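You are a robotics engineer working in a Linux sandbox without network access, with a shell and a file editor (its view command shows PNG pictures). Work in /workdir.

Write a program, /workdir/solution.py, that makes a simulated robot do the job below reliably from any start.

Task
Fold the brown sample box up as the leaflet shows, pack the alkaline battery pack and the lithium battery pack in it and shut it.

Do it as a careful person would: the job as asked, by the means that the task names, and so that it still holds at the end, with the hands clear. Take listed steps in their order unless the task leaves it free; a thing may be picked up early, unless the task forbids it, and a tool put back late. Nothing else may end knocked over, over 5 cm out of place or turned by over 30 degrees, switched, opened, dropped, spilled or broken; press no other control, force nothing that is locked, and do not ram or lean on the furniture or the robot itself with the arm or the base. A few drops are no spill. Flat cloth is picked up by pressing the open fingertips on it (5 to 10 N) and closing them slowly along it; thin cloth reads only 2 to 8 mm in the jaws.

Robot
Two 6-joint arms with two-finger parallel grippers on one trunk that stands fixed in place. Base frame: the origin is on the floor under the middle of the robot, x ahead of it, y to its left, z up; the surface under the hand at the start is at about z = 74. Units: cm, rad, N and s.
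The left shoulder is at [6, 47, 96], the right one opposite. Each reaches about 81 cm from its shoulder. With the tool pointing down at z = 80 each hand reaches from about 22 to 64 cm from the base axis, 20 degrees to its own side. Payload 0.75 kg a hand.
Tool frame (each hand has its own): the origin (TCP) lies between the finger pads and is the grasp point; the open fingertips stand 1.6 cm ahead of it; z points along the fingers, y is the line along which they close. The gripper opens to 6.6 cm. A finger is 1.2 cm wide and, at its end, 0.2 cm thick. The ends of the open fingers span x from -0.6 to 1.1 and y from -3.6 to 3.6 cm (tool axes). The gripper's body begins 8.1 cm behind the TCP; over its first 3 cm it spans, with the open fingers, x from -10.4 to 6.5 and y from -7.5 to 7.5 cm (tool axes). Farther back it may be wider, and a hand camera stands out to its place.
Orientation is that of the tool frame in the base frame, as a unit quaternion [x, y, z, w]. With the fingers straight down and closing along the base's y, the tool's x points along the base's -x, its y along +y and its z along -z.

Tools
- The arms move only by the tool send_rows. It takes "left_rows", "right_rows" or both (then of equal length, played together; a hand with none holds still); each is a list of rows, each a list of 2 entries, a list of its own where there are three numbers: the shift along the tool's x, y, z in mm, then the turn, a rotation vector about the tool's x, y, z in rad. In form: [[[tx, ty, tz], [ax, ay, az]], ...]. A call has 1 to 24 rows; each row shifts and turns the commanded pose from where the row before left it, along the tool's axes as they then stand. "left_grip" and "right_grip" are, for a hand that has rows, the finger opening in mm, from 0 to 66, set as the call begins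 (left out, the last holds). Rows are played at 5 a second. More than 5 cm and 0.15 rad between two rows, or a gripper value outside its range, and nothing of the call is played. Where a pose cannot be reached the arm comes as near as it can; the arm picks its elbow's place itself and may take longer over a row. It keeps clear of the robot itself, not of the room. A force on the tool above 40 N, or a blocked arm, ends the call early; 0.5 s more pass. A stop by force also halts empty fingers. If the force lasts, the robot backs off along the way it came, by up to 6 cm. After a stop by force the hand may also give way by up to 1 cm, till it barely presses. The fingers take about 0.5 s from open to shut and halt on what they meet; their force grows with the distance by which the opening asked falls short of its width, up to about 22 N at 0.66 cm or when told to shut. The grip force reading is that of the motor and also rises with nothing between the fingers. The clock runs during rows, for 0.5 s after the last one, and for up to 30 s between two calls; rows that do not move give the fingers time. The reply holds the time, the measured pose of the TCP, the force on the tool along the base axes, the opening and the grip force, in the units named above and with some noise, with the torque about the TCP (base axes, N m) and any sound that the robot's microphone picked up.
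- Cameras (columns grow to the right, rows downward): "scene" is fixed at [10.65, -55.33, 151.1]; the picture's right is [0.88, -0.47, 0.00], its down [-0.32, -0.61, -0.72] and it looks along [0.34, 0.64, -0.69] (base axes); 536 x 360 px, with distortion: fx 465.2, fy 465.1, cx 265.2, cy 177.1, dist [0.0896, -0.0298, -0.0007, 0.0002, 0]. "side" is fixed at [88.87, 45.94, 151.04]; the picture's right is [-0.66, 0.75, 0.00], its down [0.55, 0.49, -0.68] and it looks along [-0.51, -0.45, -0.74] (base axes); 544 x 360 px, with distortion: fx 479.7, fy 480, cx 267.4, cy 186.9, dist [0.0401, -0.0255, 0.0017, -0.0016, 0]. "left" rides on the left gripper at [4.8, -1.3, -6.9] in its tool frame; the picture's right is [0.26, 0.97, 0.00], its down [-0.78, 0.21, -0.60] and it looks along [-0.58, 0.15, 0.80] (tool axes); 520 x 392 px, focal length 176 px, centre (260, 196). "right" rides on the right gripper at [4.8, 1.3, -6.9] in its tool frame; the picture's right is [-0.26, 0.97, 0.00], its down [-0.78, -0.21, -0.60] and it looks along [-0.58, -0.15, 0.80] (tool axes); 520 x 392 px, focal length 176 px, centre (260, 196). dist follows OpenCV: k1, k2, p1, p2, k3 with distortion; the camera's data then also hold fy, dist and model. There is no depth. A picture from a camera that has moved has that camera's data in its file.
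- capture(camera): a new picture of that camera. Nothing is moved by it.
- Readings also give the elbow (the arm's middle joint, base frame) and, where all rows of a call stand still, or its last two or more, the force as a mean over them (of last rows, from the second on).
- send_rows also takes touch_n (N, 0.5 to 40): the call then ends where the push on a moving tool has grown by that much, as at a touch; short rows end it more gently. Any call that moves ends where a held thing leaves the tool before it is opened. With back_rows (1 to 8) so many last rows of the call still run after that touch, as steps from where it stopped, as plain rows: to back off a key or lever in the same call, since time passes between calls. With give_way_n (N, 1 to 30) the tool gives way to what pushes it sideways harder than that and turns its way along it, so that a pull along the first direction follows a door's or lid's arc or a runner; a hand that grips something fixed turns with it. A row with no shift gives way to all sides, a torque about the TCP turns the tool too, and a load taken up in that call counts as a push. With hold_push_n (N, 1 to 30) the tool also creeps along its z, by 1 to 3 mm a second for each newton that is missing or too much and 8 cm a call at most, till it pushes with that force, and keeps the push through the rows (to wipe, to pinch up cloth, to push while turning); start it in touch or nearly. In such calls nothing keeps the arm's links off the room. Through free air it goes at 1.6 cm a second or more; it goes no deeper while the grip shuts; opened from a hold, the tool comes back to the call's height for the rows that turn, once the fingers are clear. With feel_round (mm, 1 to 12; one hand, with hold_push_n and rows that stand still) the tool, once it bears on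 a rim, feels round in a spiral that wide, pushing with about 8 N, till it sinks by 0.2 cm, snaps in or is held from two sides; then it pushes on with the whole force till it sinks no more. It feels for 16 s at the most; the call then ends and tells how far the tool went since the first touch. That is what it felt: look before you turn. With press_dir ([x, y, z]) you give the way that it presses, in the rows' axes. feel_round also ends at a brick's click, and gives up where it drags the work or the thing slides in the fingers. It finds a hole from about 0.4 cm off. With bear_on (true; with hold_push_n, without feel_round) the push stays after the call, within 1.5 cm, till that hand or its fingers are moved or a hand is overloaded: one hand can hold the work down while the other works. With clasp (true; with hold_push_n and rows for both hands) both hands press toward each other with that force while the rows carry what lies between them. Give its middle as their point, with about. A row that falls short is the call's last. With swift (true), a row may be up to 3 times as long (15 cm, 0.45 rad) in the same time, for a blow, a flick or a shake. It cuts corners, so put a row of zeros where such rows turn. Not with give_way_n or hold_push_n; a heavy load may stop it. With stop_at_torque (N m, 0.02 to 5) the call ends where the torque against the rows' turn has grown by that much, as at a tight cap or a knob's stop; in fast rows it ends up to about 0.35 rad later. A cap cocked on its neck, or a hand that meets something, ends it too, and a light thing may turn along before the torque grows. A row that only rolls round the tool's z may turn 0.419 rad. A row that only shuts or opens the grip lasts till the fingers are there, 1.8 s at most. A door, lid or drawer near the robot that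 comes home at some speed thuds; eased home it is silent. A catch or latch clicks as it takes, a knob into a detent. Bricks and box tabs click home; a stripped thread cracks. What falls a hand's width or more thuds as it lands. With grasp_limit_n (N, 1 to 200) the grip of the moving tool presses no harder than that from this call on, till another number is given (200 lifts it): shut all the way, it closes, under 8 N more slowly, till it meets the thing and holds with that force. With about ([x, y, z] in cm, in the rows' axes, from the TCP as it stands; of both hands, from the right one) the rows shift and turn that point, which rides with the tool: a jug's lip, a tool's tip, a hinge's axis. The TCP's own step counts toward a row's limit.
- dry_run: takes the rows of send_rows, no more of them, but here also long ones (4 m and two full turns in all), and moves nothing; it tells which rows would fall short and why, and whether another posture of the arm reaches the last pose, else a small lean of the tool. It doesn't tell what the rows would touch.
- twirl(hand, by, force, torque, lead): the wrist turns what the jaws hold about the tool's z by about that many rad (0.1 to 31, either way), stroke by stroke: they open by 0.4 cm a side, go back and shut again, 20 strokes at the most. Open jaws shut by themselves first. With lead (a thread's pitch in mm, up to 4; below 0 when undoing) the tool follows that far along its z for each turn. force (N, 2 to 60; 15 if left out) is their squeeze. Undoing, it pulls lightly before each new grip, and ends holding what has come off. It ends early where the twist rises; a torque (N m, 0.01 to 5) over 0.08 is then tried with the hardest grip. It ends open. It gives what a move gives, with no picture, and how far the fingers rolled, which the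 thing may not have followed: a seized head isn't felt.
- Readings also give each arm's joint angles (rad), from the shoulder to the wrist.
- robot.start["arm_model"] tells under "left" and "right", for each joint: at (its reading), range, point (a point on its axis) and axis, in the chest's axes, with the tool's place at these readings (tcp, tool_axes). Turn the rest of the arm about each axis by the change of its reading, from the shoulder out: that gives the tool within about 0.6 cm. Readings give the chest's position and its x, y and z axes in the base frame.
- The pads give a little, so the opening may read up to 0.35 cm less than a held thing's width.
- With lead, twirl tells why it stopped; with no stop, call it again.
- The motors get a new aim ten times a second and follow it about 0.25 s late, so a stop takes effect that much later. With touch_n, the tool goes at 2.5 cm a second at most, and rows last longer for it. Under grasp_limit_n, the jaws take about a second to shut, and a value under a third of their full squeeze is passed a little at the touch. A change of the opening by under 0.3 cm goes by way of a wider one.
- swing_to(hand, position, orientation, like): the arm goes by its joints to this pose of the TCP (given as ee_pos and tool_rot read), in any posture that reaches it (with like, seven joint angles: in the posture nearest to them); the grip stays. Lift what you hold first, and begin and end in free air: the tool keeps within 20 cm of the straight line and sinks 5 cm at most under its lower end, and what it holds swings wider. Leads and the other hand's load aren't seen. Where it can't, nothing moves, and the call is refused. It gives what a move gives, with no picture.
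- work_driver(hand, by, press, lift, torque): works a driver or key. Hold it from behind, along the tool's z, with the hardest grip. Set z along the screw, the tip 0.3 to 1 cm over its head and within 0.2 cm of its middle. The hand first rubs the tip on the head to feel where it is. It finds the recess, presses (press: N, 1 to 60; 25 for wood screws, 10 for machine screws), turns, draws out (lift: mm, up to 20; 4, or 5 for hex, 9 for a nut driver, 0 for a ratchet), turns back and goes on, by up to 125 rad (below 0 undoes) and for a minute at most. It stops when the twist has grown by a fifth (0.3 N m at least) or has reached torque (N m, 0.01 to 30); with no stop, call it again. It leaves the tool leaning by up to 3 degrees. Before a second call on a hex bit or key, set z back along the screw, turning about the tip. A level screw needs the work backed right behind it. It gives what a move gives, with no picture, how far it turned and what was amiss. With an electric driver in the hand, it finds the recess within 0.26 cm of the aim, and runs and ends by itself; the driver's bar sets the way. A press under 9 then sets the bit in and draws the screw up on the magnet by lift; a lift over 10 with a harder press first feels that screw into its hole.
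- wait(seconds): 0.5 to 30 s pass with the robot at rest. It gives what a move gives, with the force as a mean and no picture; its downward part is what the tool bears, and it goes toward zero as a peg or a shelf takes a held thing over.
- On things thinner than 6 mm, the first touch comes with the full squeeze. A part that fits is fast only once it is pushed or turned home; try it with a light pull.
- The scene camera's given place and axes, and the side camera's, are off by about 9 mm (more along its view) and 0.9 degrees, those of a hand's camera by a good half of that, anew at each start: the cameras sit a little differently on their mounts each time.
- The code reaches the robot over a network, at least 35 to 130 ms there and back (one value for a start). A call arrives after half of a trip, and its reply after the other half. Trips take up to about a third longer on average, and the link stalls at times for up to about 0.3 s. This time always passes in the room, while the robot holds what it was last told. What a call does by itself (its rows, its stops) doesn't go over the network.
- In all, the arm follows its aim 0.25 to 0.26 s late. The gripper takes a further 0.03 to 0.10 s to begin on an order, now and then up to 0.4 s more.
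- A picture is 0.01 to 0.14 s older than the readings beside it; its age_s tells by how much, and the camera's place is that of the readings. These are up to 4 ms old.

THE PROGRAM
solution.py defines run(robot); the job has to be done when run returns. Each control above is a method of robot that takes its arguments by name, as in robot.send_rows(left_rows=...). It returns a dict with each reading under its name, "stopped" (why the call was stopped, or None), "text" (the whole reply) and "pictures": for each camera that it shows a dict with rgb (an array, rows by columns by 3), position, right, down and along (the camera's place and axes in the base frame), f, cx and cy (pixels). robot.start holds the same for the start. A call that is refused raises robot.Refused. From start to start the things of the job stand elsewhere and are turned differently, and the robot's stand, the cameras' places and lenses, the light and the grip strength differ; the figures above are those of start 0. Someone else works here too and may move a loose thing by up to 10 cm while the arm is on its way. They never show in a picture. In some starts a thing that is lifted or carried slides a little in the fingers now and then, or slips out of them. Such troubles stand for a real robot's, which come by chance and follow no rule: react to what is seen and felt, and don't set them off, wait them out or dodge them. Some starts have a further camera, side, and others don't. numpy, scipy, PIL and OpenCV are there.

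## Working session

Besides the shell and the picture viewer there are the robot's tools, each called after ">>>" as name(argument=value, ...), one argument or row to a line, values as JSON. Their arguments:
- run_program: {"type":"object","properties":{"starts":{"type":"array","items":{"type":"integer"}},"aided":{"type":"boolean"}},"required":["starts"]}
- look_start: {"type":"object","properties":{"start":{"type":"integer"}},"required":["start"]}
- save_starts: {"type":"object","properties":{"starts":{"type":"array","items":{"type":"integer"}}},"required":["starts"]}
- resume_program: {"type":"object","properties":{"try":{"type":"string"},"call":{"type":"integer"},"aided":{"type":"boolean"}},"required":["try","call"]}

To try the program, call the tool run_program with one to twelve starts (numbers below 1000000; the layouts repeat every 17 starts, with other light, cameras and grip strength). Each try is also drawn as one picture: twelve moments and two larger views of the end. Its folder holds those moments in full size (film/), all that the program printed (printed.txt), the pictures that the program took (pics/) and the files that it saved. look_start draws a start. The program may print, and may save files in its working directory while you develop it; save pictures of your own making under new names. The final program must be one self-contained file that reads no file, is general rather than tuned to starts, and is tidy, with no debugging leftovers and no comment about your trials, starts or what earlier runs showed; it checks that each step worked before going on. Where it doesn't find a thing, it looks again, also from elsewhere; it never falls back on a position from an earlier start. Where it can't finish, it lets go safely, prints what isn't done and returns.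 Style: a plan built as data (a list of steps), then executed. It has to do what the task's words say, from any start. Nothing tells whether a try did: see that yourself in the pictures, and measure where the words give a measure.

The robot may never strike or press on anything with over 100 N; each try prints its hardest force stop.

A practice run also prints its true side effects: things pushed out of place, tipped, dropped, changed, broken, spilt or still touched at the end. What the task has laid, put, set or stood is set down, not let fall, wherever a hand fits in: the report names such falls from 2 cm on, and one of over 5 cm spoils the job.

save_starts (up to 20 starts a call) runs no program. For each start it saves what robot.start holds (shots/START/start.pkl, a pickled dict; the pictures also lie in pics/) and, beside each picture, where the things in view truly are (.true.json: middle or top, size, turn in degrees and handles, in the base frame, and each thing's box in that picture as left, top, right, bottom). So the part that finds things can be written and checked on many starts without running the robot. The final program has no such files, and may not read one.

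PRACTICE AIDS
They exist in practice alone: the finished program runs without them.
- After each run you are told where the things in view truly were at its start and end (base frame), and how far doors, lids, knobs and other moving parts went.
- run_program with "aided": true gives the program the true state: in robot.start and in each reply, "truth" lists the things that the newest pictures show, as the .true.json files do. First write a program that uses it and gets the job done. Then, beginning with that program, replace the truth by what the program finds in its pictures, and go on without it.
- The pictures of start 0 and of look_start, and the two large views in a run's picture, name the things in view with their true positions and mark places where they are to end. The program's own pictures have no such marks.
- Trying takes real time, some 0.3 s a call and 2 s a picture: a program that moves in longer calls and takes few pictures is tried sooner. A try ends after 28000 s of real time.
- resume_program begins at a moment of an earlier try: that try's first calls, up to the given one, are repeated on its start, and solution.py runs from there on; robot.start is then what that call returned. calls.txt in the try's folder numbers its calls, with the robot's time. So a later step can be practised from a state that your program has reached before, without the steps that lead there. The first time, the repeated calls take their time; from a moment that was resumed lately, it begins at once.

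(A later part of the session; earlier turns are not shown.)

View /workdir/v/s0_scene.png

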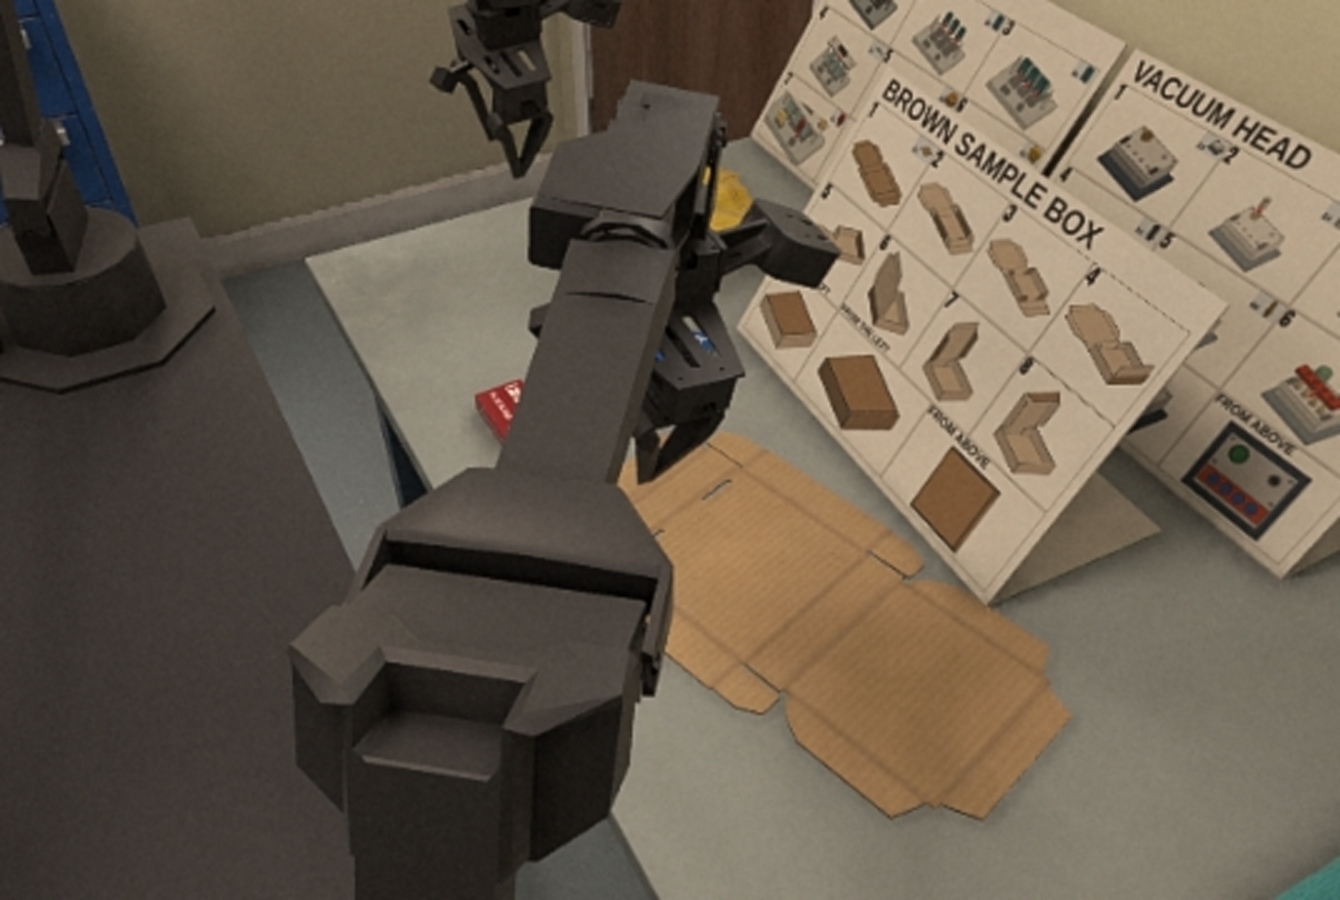

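View /workdir/v/s0_side.png

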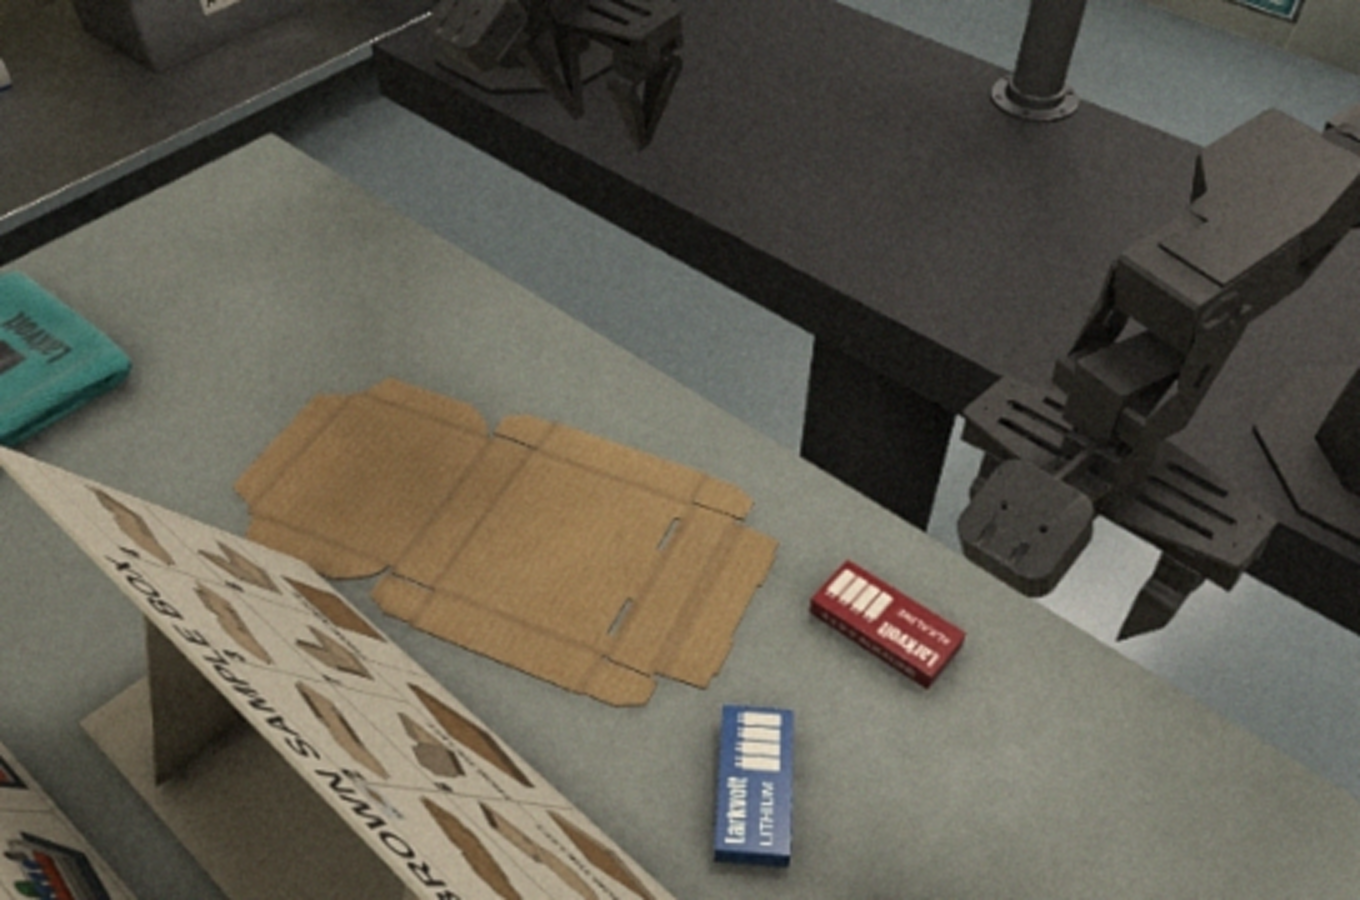

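View /workdir/v/all_scene_0.png

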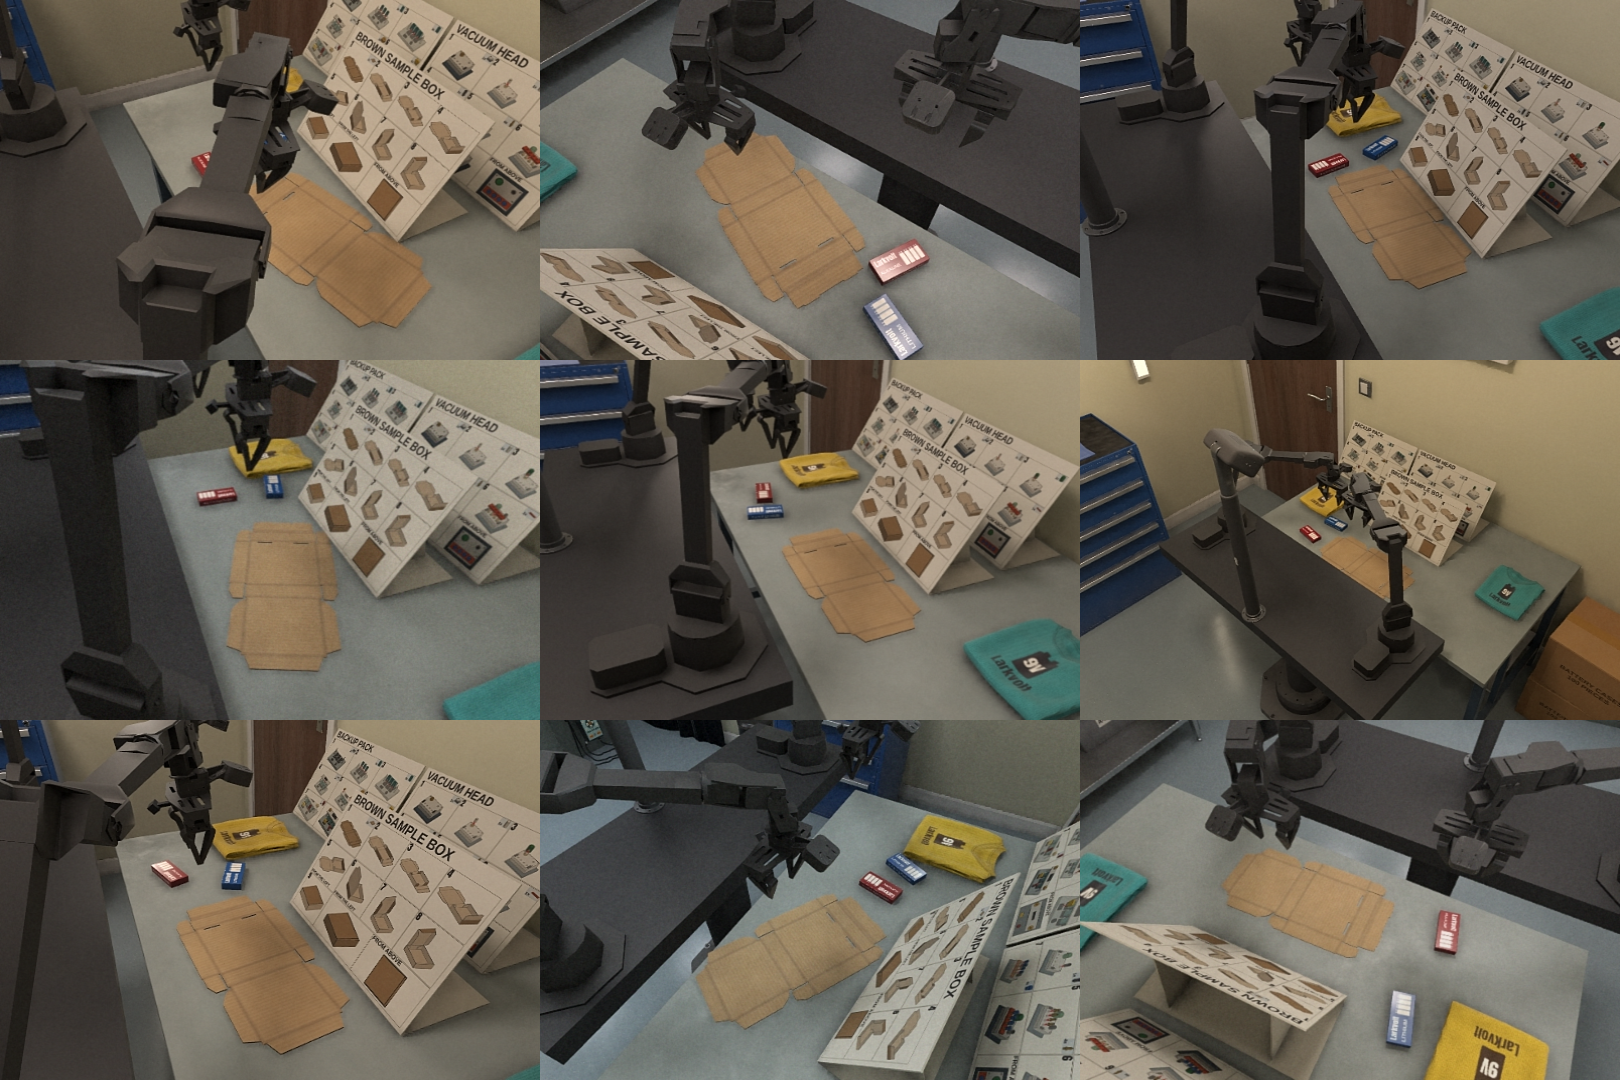

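View /workdir/v/all_scene_1.png

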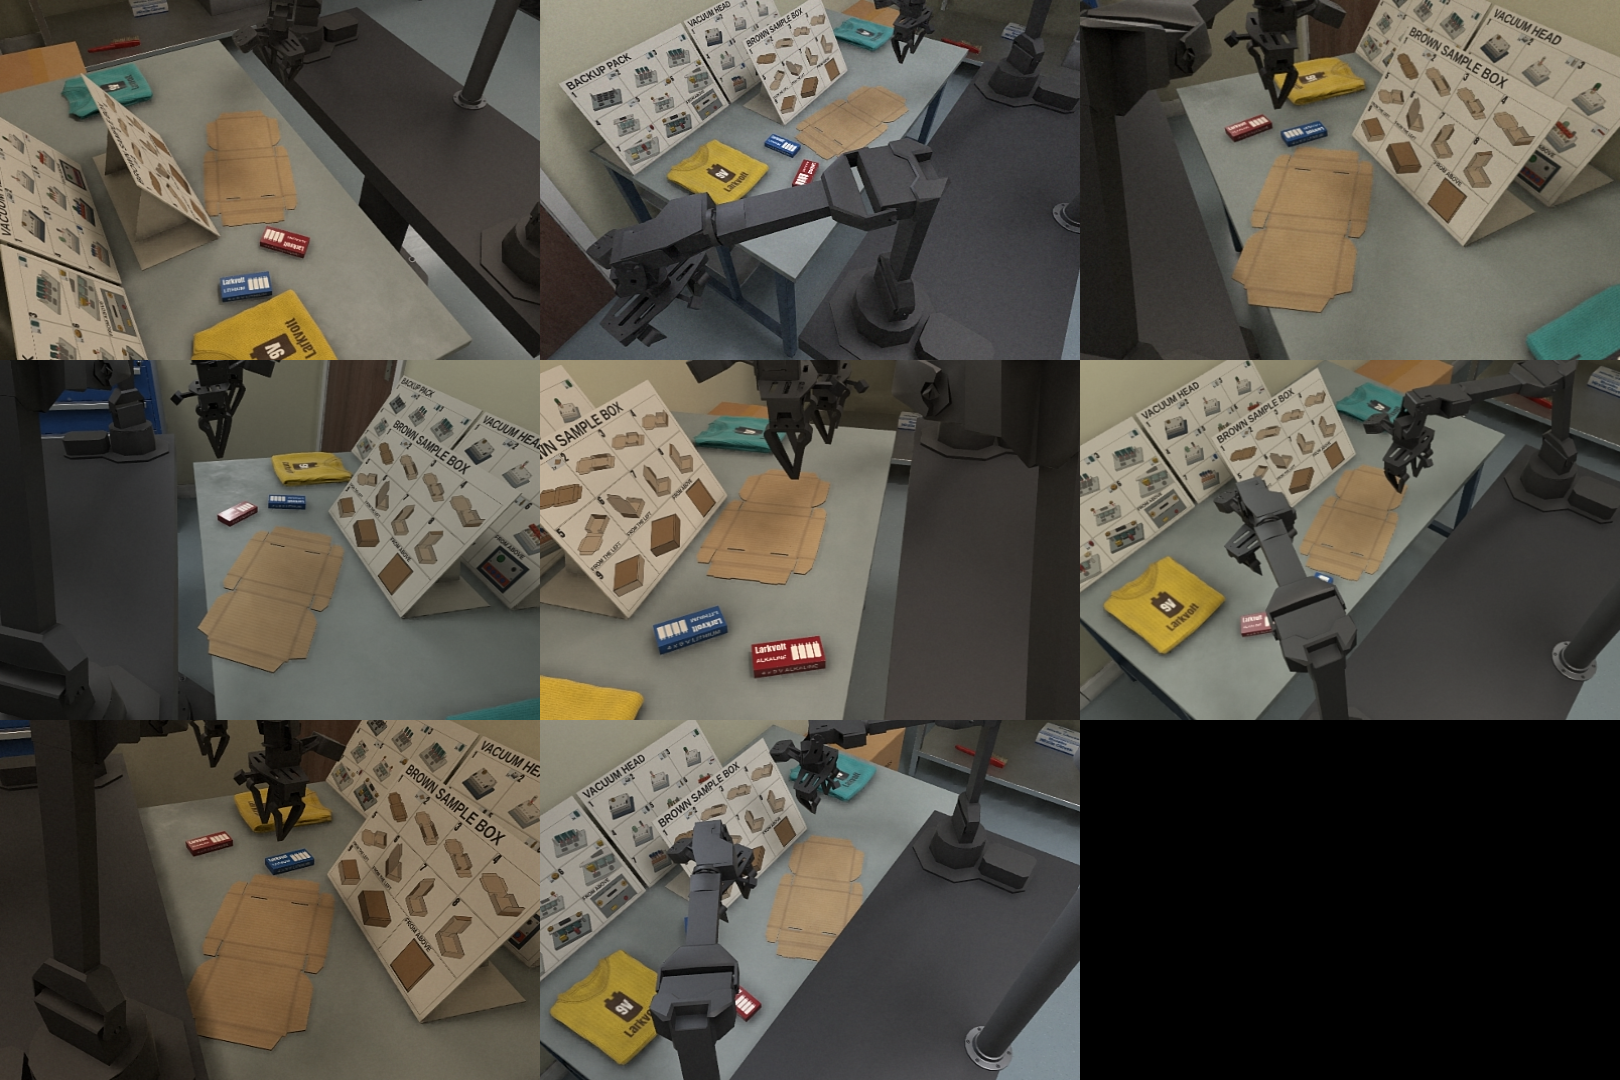

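```bash
cd /workdir; python3 - <<'E'
import pickle, json, numpy as np, glob
allnames=set()
for i in range(17):
    T={}
    for f in glob.glob(f'shots/{i}/pics/*.true.json'):
        for t in json.load(open(f))['things']: T[t['name']]=t
    allnames|=set(T)
    s=pickle.load(open(f'shots/{i}/start.pkl','rb'))
    g=lambda n:(T[n]['centre'],T[n].get('yaw'),T[n].get('size')) if n in T else None
    print(i,'box',g('brown sample box'),'alk',g('alkaline battery pack')[:2],'li',g('lithium battery pack')[:2], list(s['pictures']))
    print('    L',s['left_ee_pos'],'R',s['right_ee_pos'],s['chest position'], s['arm_model']['left']['point'][1])
print(allnames)
# in box frame
for i in [0,1,2,3]:
    T={}
    for f in glob.glob(f'shots/{i}/pics/*.true.json'):
        for t in json.load(open(f))['things']: T[t['name']]=t
    b=T['brown sample box']; c=np.array(b['centre']); a=np.radians(b['yaw'])
    R=np.array([[np.cos(a),-np.sin(a),0],[np.sin(a),np.cos(a),0],[0,0,1]])
    for n,t in sorted(T.items()):
        if n.startswith('brown'):
            f=lambda p:np.round(R.T@(np.array(p)-c),1)
            print(i,n[16:], 'c',f(t.get('centre',t.get('top'))), 'piv',f(t['pivot']) if 'pivot' in t else '', 'ax',np.round(R.T@t['axis'],2) if 'axis' in t else '', [f(h) for h in t.get('handles',[])], t.get('shut_open'), t.get('size'))
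        elif i==0: print(t)
E
```

```text
0 box ([48.7, -0.5, 74.1], -163.0, [16.3, 15.3, 0.3]) alk ([38.2, 23.4, 74.9], -89.0) li ([55.3, 24.2, 74.9], -143.0) ['scene', 'right', 'left', 'side']
    L [44.3, 36.26, 97.32] R [34.37, -8.6, 103.07] [-0.0, -0.01, 96.01] [6.0, 47.0, 0.0]
1 box ([39.4, -12.5, 74.1], 158.0, [16.3, 15.3, 0.3]) alk ([33.2, 9.8, 74.9], 153.0) li ([45.1, 14.9, 74.9], -114.0) ['scene', 'right', 'left', 'side']
    L [28.18, 6.92, 107.67] R [42.62, -23.97, 97.01] [-0.0, 0.01, 95.99] [6.0, 47.0, 0.0]
2 box ([42.9, -11.7, 74.1], 178.0, [16.3, 15.3, 0.3]) alk ([36.4, 9.3, 74.9], -173.0) li ([54.0, 10.8, 74.9], 22.0) ['scene', 'right', 'left', 'side']
    L [33.18, 12.47, 104.16] R [32.15, -14.84, 106.56] [0.02, -0.01, 95.99] [6.0, 47.0, 0.0]
3 box ([41.1, -12.2, 74.1], 157.0, [16.3, 15.3, 0.3]) alk ([34.0, 19.9, 74.9], 176.0) li ([51.3, 19.6, 74.9], 74.0) ['scene', 'right', 'left', 'side']
    L [30.91, 17.38, 107.12] R [32.39, -14.25, 104.23] [0.01, 0.0, 96.01] [6.0, 47.0, 0.0]
4 box ([44.8, -20.5, 74.1], 179.0, [16.3, 15.3, 0.3]) alk ([38.7, 22.7, 74.9], -105.0) li ([35.2, 10.5, 74.9], 166.0) ['scene', 'right', 'left', 'side']
    L [28.24, 6.68, 105.81] R [31.52, -16.17, 107.16] [-0.0, 0.01, 96.0] [6.0, 47.0, 0.0]
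5 box ([33.8, -14.9, 74.1], 1.0, [16.3, 15.3, 0.3]) alk ([31.4, 23.9, 74.9], -98.0) li ([45.2, 20.2, 74.9], -84.0) ['scene', 'right', 'left', 'side']
    L [33.72, 10.74, 102.44] R [27.36, -9.73, 105.56] [-0.0, -0.0, 95.99] [6.0, 47.0, 0.0]
6 box ([43.4, -2.2, 74.1], -176.0, [16.3, 15.3, 0.3]) alk ([34.4, 30.0, 74.9], 106.0) li ([49.7, 22.7, 74.9], 64.0) ['scene', 'right', 'left', 'side']
    L [42.85, 35.96, 98.6] R [35.15, -3.57, 98.52] [-0.01, -0.02, 96.0] [6.0, 47.0, 0.0]
7 box ([43.5, -12.3, 74.1], 151.0, [16.3, 15.3, 0.3]) alk ([50.0, 11.5, 74.9], 168.0) li ([53.3, 21.8, 74.9], -24.0) ['scene', 'right', 'left', 'side']
    L [36.71, 20.09, 102.53] R [38.06, -17.28, 97.32] [0.01, -0.0, 96.0] [6.0, 47.0, 0.0]
8 box ([40.2, -19.1, 74.1], -177.0, [16.3, 15.3, 0.3]) alk ([34.1, 10.8, 74.9], 12.0) li ([58.9, 8.6, 74.9], -165.0) ['scene', 'right', 'left', 'side']
    L [34.41, 8.25, 100.52] R [44.88, -29.1, 98.91] [-0.0, 0.02, 96.0] [6.0, 47.0, 0.0]
9 box ([43.9, -8.9, 74.1], 159.0, [16.3, 15.3, 0.3]) alk ([45.5, 14.5, 74.9], -46.0) li ([58.8, 21.2, 74.9], 162.0) ['scene', 'right', 'left', 'side']
    L [31.74, 72.8, 105.27] R [32.95, -12.88, 101.81] [-0.0, -0.01, 96.01] [6.0, 47.0, 0.0]
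10 box ([47.3, -8.8, 74.1], 168.0, [16.3, 15.3, 0.3]) alk ([44.7, 17.7, 74.9], 105.0) li ([58.3, 11.1, 74.9], -176.0) ['scene', 'right', 'left', 'side']
    L [32.37, 71.87, 100.08] R [32.61, -13.84, 104.26] [-0.01, 0.01, 95.99] [6.0, 47.0, 0.0]
11 box ([41.4, -7.9, 74.1], 146.0, [16.3, 15.3, 0.3]) alk ([35.6, 21.5, 74.9], 10.0) li ([47.3, 12.8, 74.9], -179.0) ['scene', 'right', 'left', 'side']
    L [31.3, 16.59, 105.8] R [33.85, -10.5, 102.4] [-0.01, 0.02, 95.99] [6.0, 47.0, 0.0]
12 box ([42.1, -7.4, 74.1], 150.0, [16.3, 15.3, 0.3]) alk ([33.9, 17.1, 74.9], 36.0) li ([49.0, 21.0, 74.9], 166.0) ['scene', 'right', 'left', 'side']
    L [32.67, 13.57, 105.37] R [27.53, -8.95, 105.52] [0.0, -0.0, 96.01] [6.0, 47.0, 0.0]
13 box ([46.1, -11.6, 74.1], -177.0, [16.3, 15.3, 0.3]) alk ([32.9, 20.4, 74.9], -158.0) li ([49.7, 18.4, 74.9], 37.0) ['scene', 'right', 'left', 'side']
    L [32.89, 13.27, 105.65] R [33.08, -12.57, 99.0] [-0.01, -0.01, 96.01] [6.0, 47.0, 0.0]
14 box ([43.9, -6.1, 74.1], -163.0, [16.3, 15.3, 0.3]) alk ([42.9, 31.2, 74.9], -132.0) li ([38.2, 16.3, 74.9], -77.0) ['scene', 'right', 'left', 'side']
    L [38.41, 28.08, 102.56] R [28.17, -6.96, 104.86] [-0.0, -0.0, 95.99] [6.0, 47.0, 0.0]
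15 box ([38.3, -17.6, 74.1], 148.0, [16.3, 15.3, 0.3]) alk ([33.0, 15.2, 74.9], 9.0) li ([49.3, 1.0, 74.9], 5.0) ['scene', 'right', 'left', 'side']
    L [33.88, 10.3, 99.66] R [37.47, -18.55, 98.17] [0.01, 0.01, 96.02] [6.0, 47.0, 0.0]
16 box ([29.9, -16.1, 74.1], -156.0, [16.3, 15.3, 0.3]) alk ([30.7, 16.3, 74.9], 172.0) li ([50.9, 7.9, 74.9], 136.0) ['scene', 'right', 'left', 'side']
    L [34.07, 9.62, 101.02] R [36.49, -27.14, 101.23] [0.0, -0.01, 96.0] [6.0, 47.0, 0.0]
{'brown sample box front wall', 'lithium battery pack', 'brown sample box right side', 'brown sample box', 'brown sample box right front ear', 'brown sample box inner wall', 'brown sample box left back ear', 'brown sample box left lid wing', 'brown sample box wall top', 'alkaline battery pack', 'yellow t-shirt', 'brown sample box lid', 'box leaflet', 'brown sample box left front ear', 'brown sample box right back ear', 'brown sample box right lid wing', 'brown sample box left side', 'brown sample box inside', 'brown sample box back wall', 'brown sample box lid flap'}
{'name': 'alkaline battery pack', 'centre': [38.2, 23.4, 74.9], 'size': [10.8, 5.0, 1.9], 'yaw': -89.0, 'tilt': 0, 'foot_top_z': [74.0, 75.9], 'box': [84, 0, 199, 48]}
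0  c [0. 0. 0.] piv  ax  [] None [16.3, 15.3, 0.3]
0  back wall c [0.1 9.5 0. ] piv [0.1 7.7 0. ] ax [ 1. -0.  0.] [] [90.0, 0.0] None
0  front wall c [ 0.  -9.5  0. ] piv [-0.  -7.6  0. ] ax [-1.  0.  0.] [] [90.0, 0.0] None
0  inner wall c [ -0.  -13.8   0. ] piv [ -0. -12.   0.] ax [-1.  0.  0.] [array([ -0. , -14.8,   0. ])] [90.0, 0.0] None
0  inside c [0.1 0.2 0.2] piv  ax  [] None [13.6, 11.6]
0  left front ear c [-10.   -9.6   0. ] piv [-10.1  -7.3   0. ] ax [-1.  0.  0.] [array([ -9.2, -11.2,   0. ])] [90.0, 0.0] None
0  left side c [-10.   0.   0.] piv [-8.1  0.1  0. ] ax [0. 1. 0.] [] [90.0, 0.0] None
0  lid c [ 0.  18.6  0. ] piv [ 0.  11.4  0. ] ax [ 1. -0.  0.] [] [90.0, 0.0] None
0  right back ear c [10.   9.5  0. ] piv [10.1  7.4  0. ] ax [ 1. -0.  0.] [array([ 9.6, 11. ,  0. ])] [90.0, 0.0] None
0  right front ear c [10.  -9.7  0. ] piv [10.1 -7.4  0. ] ax [-1.  0.  0.] [array([  9.6, -11.3,   0. ])] [90.0, 0.0] None
0  right lid wing c [ 9.2 18.7  0. ] piv [ 7.8 18.5  0. ] ax [-0. -1.  0.] [array([ 9.9, 19.6,  0. ])] [90.0, 0.0] None
0  right side c [10. -0.  0.] piv [8.2 0.  0. ] ax [-0. -1.  0.] [] [90.0, 0.0] None
0  wall top c [ -0.  -11.7   0. ] piv [ -0.  -11.3   0. ] ax [-1.  0.  0.] [] [90.0, 0.0] None
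{'name': 'lithium battery pack', 'centre': [55.3, 24.2, 74.9], 'size': [10.8, 5.0, 1.9], 'yaw': -143.0, 'tilt': 0, 'foot_top_z': [74.0, 75.9], 'box': [128, 114, 202, 185]}
{'name': 'yellow t-shirt', 'centre': [66.5, 47.0, 75.1], 'corners': [[55.6, 56.3, 75.4], [55.4, 37.1, 75.0], [77.8, 36.4, 74.9], [77.7, 57.1, 74.7]], 'top_z': 77.2, 'own_corners': [[78.5, 49.4, 75.3], [78.3, 42.8, 74.9], [69.7, 40.0, 74.9], [69.8, 54.2, 75.1]], 'lies_open': 0.27, 'neck': [79.0, 47.2, 74.8], 'box': [230, 167, 347, 255]}
1  c [0. 0. 0.] piv  ax  [] None [16.3, 15.3, 0.3]
1  back wall c [-0.1  9.6  0. ] piv [-0.1  7.6  0. ] ax [1.   0.01 0.  ] [] [90.0, 0.0] None
1  front wall c [ 0.1 -9.6  0. ] piv [ 0.1 -7.6  0. ] ax [-1.   -0.01  0.  ] [] [90.0, 0.0] None
1  inside c [-0.1  0.2  0.2] piv  ax  [] None [13.6, 11.6]
1  left back ear c [-10.1   9.4   0. ] piv [-10.1   7.2   0. ] ax [1.   0.01 0.  ] [array([-9.3, 10.9,  0. ])] [90.0, 0.0] None
1  left front ear c [-9.9 -9.6  0. ] piv [-10.1  -7.4   0. ] ax [-1.   -0.01  0.  ] [array([ -9.1, -11.3,   0. ])] [90.0, 0.0] None
1  left lid wing c [-9.2 18.7  0. ] piv [-7.8 18.5  0. ] ax [-0.01  1.    0.  ] [array([-9.9, 19.5,  0. ])] [90.0, 0.0] None
1  left side c [-10.   -0.1   0. ] piv [-8.2 -0.1  0. ] ax [-0.01  1.    0.  ] [] [90.0, 0.0] None
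1  lid c [-0.1 18.5  0. ] piv [-0.1 11.4  0. ] ax [1.   0.01 0.  ] [] [90.0, 0.0] None
1  lid flap c [-0.2 27.1  0. ] piv [-0.1 25.6  0. ] ax [1.   0.01 0.  ] [array([-0.1, 27.8,  0. ])] [90.0, 0.0] None
1  right back ear c [10.   9.5  0. ] piv [10.1  7.4  0. ] ax [1.   0.01 0.  ] [array([ 9.5, 11. ,  0. ])] [90.0, 0.0] None
1  right lid wing c [ 9.  18.8  0. ] piv [ 7.6 18.6  0. ] ax [ 0.01 -1.    0.  ] [array([ 9.7, 19.6,  0. ])] [90.0, 0.0] None
1  right side c [10.   0.1  0. ] piv [8.2 0.1 0. ] ax [ 0.01 -1.    0.  ] [] [90.0, 0.0] None
2  c [0. 0. 0.] piv  ax  [] None [16.3, 15.3, 0.3]
2  back wall c [0.1 9.5 0. ] piv [0.  7.7 0. ] ax [ 1.   -0.01  0.  ] [] [90.0, 0.0] None
2  front wall c [-0.1 -9.5  0. ] piv [-0.  -7.6  0. ] ax [-1.    0.01  0.  ] [] [90.0, 0.0] None
2  inner wall c [ -0.1 -13.8   0. ] piv [ -0.1 -12.    0. ] ax [-1.    0.01  0.  ] [array([ -0.1, -14.8,   0. ])] [90.0, 0.0] None
2  inside c [-0.   0.2  0.2] piv  ax  [] None [13.6, 11.6]
2  left back ear c [-9.9  9.6  0. ] piv [-10.1   7.5   0. ] ax [ 1.   -0.01  0.  ] [array([-9.1, 11.1,  0. ])] [90.0, 0.0] None
2  left front ear c [-10.1  -9.5   0. ] piv [-10.2  -7.3   0. ] ax [-1.    0.01  0.  ] [array([ -9.3, -11.2,   0. ])] [90.0, 0.0] None
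2  left side c [-10.    0.1   0. ] piv [-8.1  0.1  0. ] ax [0.01 1.   0.  ] [] [90.0, 0.0] None
2  lid c [ 0.2 18.5  0. ] piv [ 0.1 11.4  0. ] ax [ 1.   -0.01  0.  ] [] [90.0, 0.0] None
2  right back ear c [10.1  9.4  0. ] piv [10.2  7.3  0. ] ax [ 1.   -0.01  0.  ] [array([ 9.6, 10.9,  0. ])] [90.0, 0.0] None
2  right front ear c [ 9.9 -9.7  0. ] piv [10.1 -7.4  0. ] ax [-1.    0.01  0.  ] [array([  9.5, -11.3,   0. ])] [90.0, 0.0] None
2  right lid wing c [ 9.3 18.7  0. ] piv [ 7.9 18.5  0. ] ax [-0.01 -1.    0.  ] [array([ 9.9, 19.5,  0. ])] [90.0, 0.0] None
2  right side c [10.  -0.1  0. ] piv [ 8.1 -0.   0. ] ax [-0.01 -1.    0.  ] [] [90.0, 0.0] None
2  wall top c [ -0.1 -11.7   0. ] piv [ -0.1 -11.3   0. ] ax [-1.    0.01  0.  ] [] [90.0, 0.0] None
3  c [0. 0. 0.] piv  ax  [] None [16.3, 15.3, 0.3]
3  back wall c [0.  9.5 0. ] piv [-0.1  7.6  0. ] ax [1. 0. 0.] [] [90.0, 0.0] None
3  front wall c [ 0.  -9.5  0. ] piv [ 0.  -7.7  0. ] ax [-1. -0.  0.] [] [90.0, 0.0] None
3  inner wall c [  0.  -13.9   0. ] piv [  0.  -12.1   0. ] ax [-1. -0.  0.] [array([  0.1, -15. ,   0. ])] [90.0, 0.0] None
3  inside c [0.1 0.1 0.2] piv  ax  [] None [13.6, 11.6]
3  left back ear c [-10.    9.3   0. ] piv [-10.1   7.2   0. ] ax [1. 0. 0.] [array([-9.3, 10.8,  0. ])] [90.0, 0.0] None
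3  left lid wing c [-9.1 18.7  0. ] piv [-7.8 18.4  0. ] ax [-0.  1.  0.] [array([-9.9, 19.5,  0. ])] [90.0, 0.0] None
3  left side c [-10.   -0.1   0. ] piv [-8.1 -0.1  0. ] ax [-0.  1.  0.] [] [90.0, 0.0] None
3  lid c [-0.1 18.4  0. ] piv [-0.  11.3  0. ] ax [1. 0. 0.] [] [90.0, 0.0] None
3  right back ear c [9.9 9.4 0. ] piv [10.   7.3  0. ] ax [1. 0. 0.] [array([ 9.6, 11. ,  0. ])] [90.0, 0.0] None
3  right front ear c [10.1 -9.6  0. ] piv [10.2 -7.3  0. ] ax [-1. -0.  0.] [array([  9.7, -11.2,   0. ])] [90.0, 0.0] None
3  right lid wing c [ 9.  18.8  0. ] piv [ 7.7 18.6  0. ] ax [ 0. -1.  0.] [array([ 9.7, 19.6,  0. ])] [90.0, 0.0] None
3  right side c [10.  0.  0.] piv [ 8.2 -0.   0. ] ax [ 0. -1.  0.] [] [90.0, 0.0] None
3  wall top c [  0.1 -11.8   0. ] piv [  0.1 -11.4   0. ] ax [-1. -0.  0.] [] [90.0, 0.0] None
```

View /workdir/v/all_right_0.png

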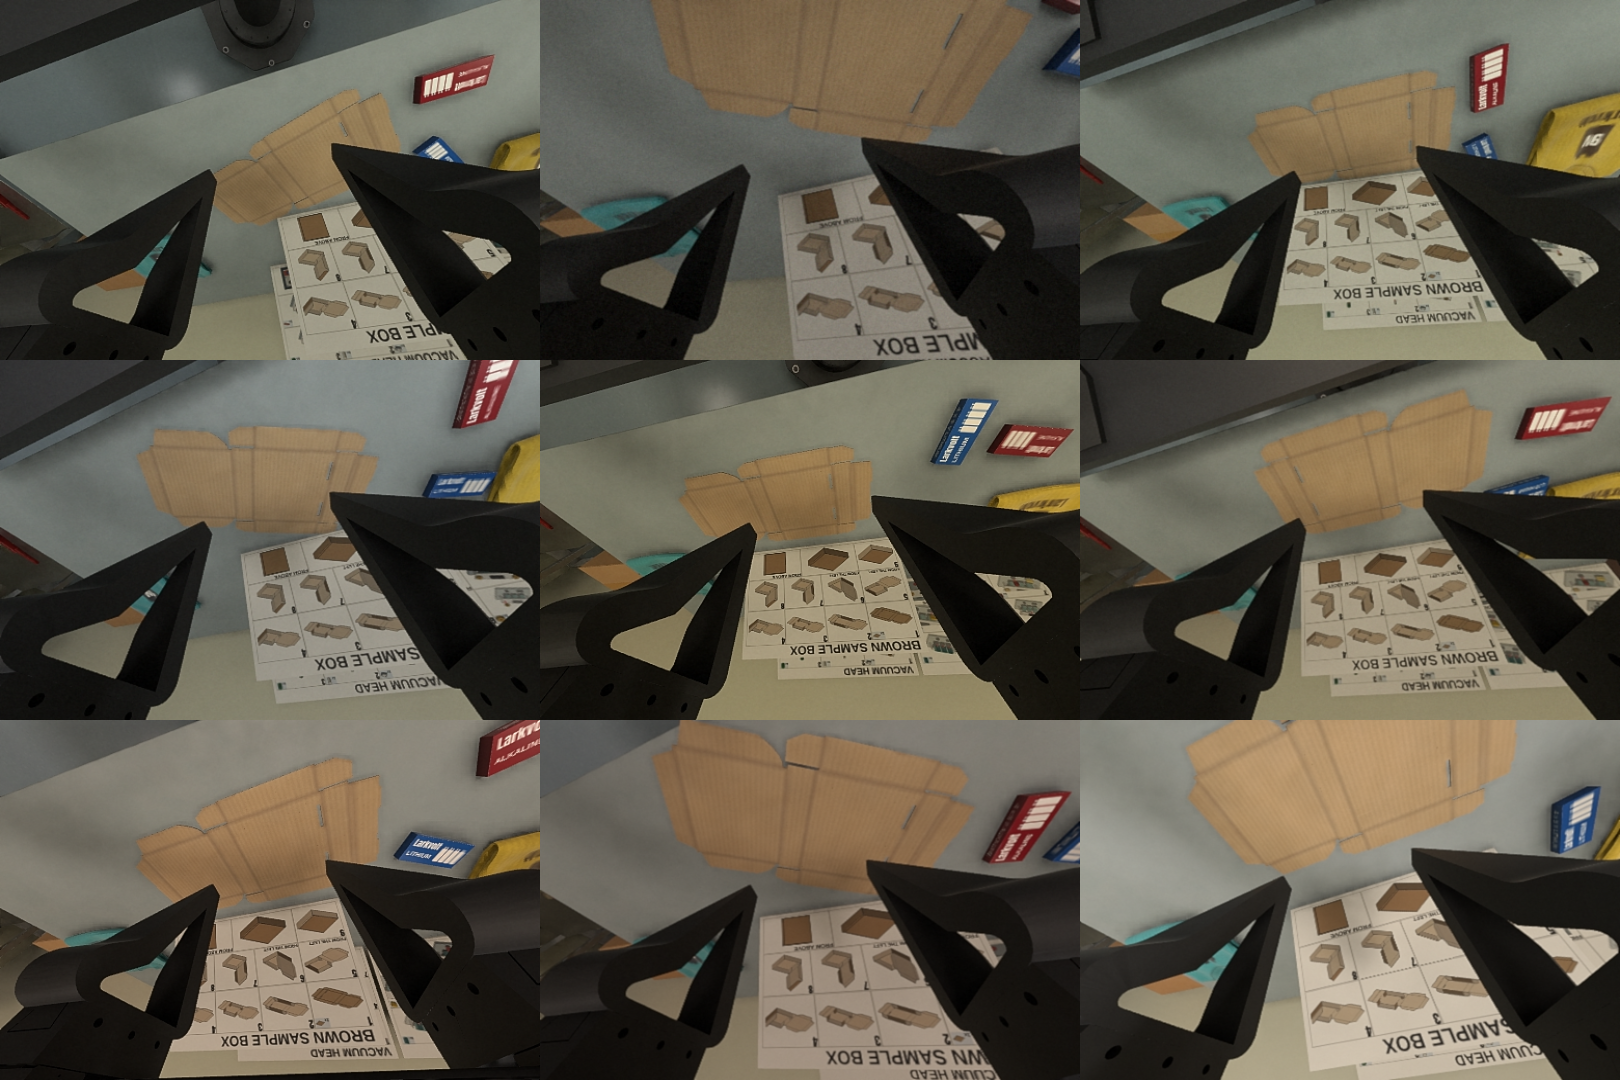

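```bash
cd /workdir; python3 - <<'E'
import pickle, json, numpy as np, glob, cv2
for i in range(17):
    T={}
    for f in glob.glob(f'shots/{i}/pics/*.true.json'):
        for t in json.load(open(f))['things']: T[t['name']]=t
    print(i,T.get('box leaflet'), T.get('yellow t-shirt',{}).get('centre'))
ims=[]
for i,(x0,y0,x1,y1) in [(6,(280,70,536,330)),(11,(260,40,540,260))]:
    im=cv2.imread(f'shots/{i}/pics/000_scene.png')
    print(im.shape)
im=cv2.imread(f'shots/6/pics/000_scene.png')
cv2.imwrite('v/a.png',cv2.resize(im[60:330,270:],None,fx=4,fy=4,interpolation=cv2.INTER_CUBIC))
E
```

```text
0 None [66.5, 47.0, 75.1]
1 {'name': 'box leaflet', 'centre': [69.4, -13.0, 87.3], 'size': [42.0, 19.3, 26.5], 'yaw': -85.0, 'tilt': 0, 'foot_top_z': [74.0, 100.5], 'box': [80, 199, 230, 326]} None
2 None None
3 None None
4 None None
5 None None
6 None [61.5, 42.0, 75.1]
7 None None
8 {'name': 'box leaflet', 'centre': [69.9, -24.6, 87.3], 'size': [42.0, 19.3, 26.5], 'yaw': -88.0, 'tilt': 0, 'foot_top_z': [74.0, 100.5], 'box': [46, 204, 187, 360]} None
9 None None
10 None None
11 None None
12 None None
13 None None
14 None [66.5, 41.9, 75.1]
15 None None
16 {'name': 'box leaflet', 'centre': [59.5, -20.6, 87.3], 'size': [42.0, 19.3, 26.5], 'yaw': -91.0, 'tilt': 0, 'foot_top_z': [74.0, 100.5], 'box': [0, 119, 204, 349]} None
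(360, 536, 3)
(360, 536, 3)
```

View /workdir/v/a.png

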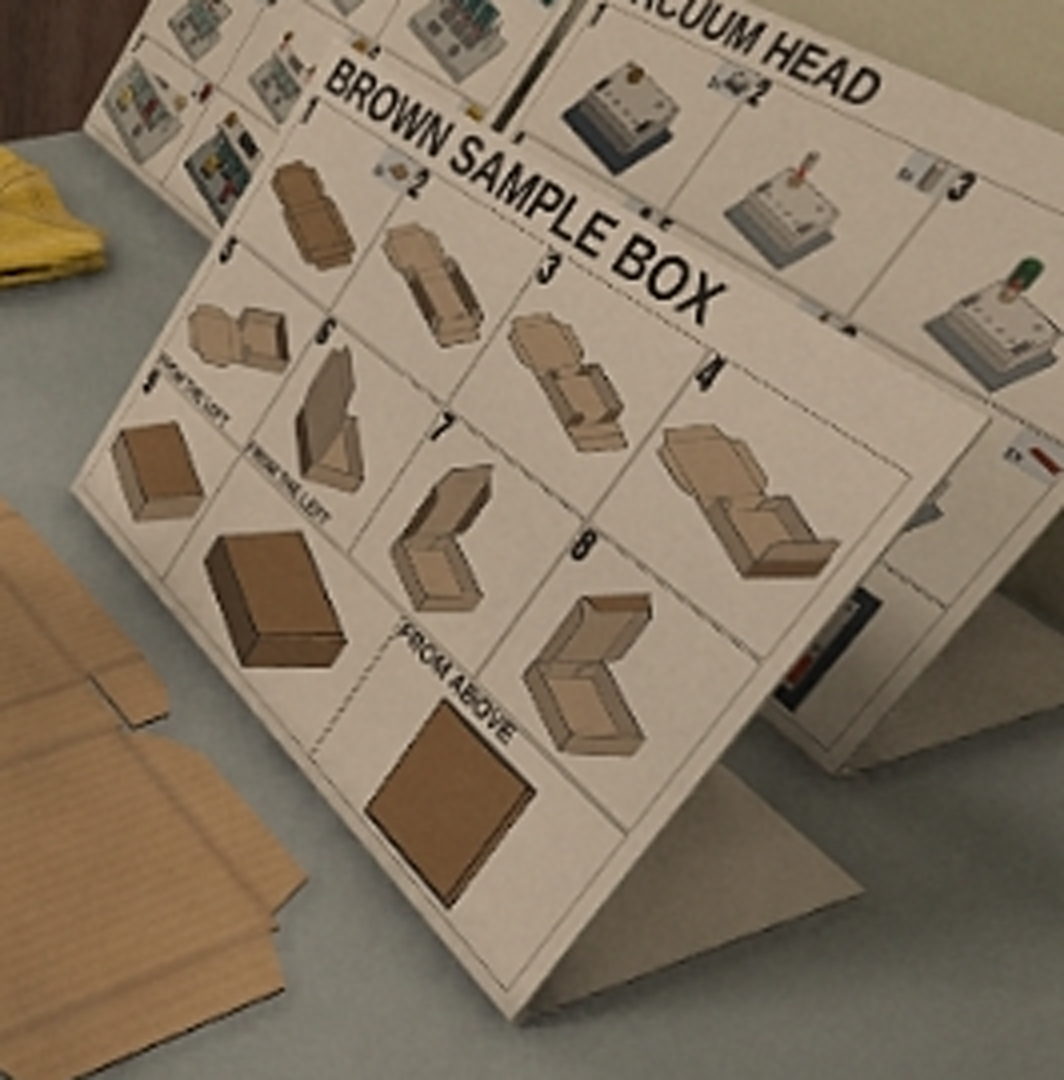

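```bash
mkdir -p /workdir/dev; cd /workdir/dev; cat > lib0.py <<'E'
import numpy as np, cv2, pickle, time
from scipy.spatial.transform import Rotation as Rot
np.set_printoptions(precision=2, suppress=True, linewidth=200)

def unit(v):
    v = np.asarray(v, float); return v / np.linalg.norm(v)

def frame(z, y):
    z = unit(z); y = np.asarray(y, float); y = unit(y - z * (y @ z))
    return np.column_stack([np.cross(y, z), y, z])

class Bot:
    def __init__(self, robot):
        self.r = robot; self.last = robot.start
        self.cmd = {h: self.pose(h) for h in ('left', 'right')}
        self.log = []
    def pose(self, h):
        return np.array(self.last[h + '_ee_pos'], float), Rot.from_quat(self.last[h + '_tool_rot']).as_matrix()
    def rows(self, h, path, step=2.5, turn=0.14):
        p, R = self.cmd[h]; out = []
        for q, S in path:
            q = np.asarray(q, float)
            rv = Rot.from_matrix(R.T @ S).as_rotvec()
            n = max(1, int(np.ceil(max(np.linalg.norm(q - p) / step, np.linalg.norm(rv) / turn))))
            d = (q - p) / n; dR = Rot.from_rotvec(rv / n).as_matrix()
            for _ in range(n):
                out.append(([list(map(float, R.T @ d * 10)), list(map(float, rv / n))], p + d, R @ dR))
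                p = p + d; R = R @ dR
        return out
    def go(self, h, path, grip=None, step=2.5, turn=0.14, **kw):
        rows = self.rows(h, path, step, turn)
        for i in range(0, len(rows), 24):
            part = rows[i:i + 24]
            a = {h + '_rows': [x[0] for x in part]}
            if grip is not None: a[h + '_grip'] = grip
            self.last = self.r.send_rows(**a, **kw)
            self.cmd[h] = part[-1][1], part[-1][2]
            p, R = self.pose(h)
            print(h, 'cmd', self.cmd[h][0], 'err', p - self.cmd[h][0], 'rot', np.degrees(Rot.from_matrix(R @ self.cmd[h][1].T).as_rotvec()), 'F', self.last[h + '_ft_force'], 'w', self.last[h + '_gripper_width'], self.last['stopped'], list(self.last.get('pictures', {})))
            if self.last['stopped']: break
        return self.last
E
cat > e1.py <<'E'
def run(robot):
    b = Bot(robot)
    print([k for k in dir(robot) if not k.startswith('_')])
    print(robot.start.keys())
    b.go('left', [([30, 35, 105], frame([0,0,-1],[0,1,0]))])
    print(b.last['text'])
    print(b.last.keys())
    # camera upright looking at leaflet
    R = frame([0.3,0,-1],[0,1,0])
    b.go('right', [([35, -20, 100], R)])
    R = frame([1,0,0.1],[0,1,0])
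    b.go('right', [([45, -20, 100], R)])
    r = robot.capture(camera='right'); print(r['text'])
    robot.capture(camera='side')
    R = frame([1,0,-0.0],[0,1,0])
    b.go('right', [([56, -20, 96], R)])
    robot.capture(camera='right')
    b.go('right', [([56, -5, 96], R)])
    robot.capture(camera='right')
    b.go('right', [([45, -13, 96], R)])
    b.go('right', [([40, -13, 95], frame([0,0,-1],[0,1,0]))])
    robot.capture(camera='right')
    for i in range(3):
        b.go('right', [b.cmd['right']])
    print(robot.wait(seconds=1)['text'])
    print(robot.dry_run(right_rows=[[[0,0,0],[0,0,3.0]]])['text'])
    print(b.last.get('truth'))
E
cat lib0.py e1.py > ../solution.py
```

```text
(no output)
```

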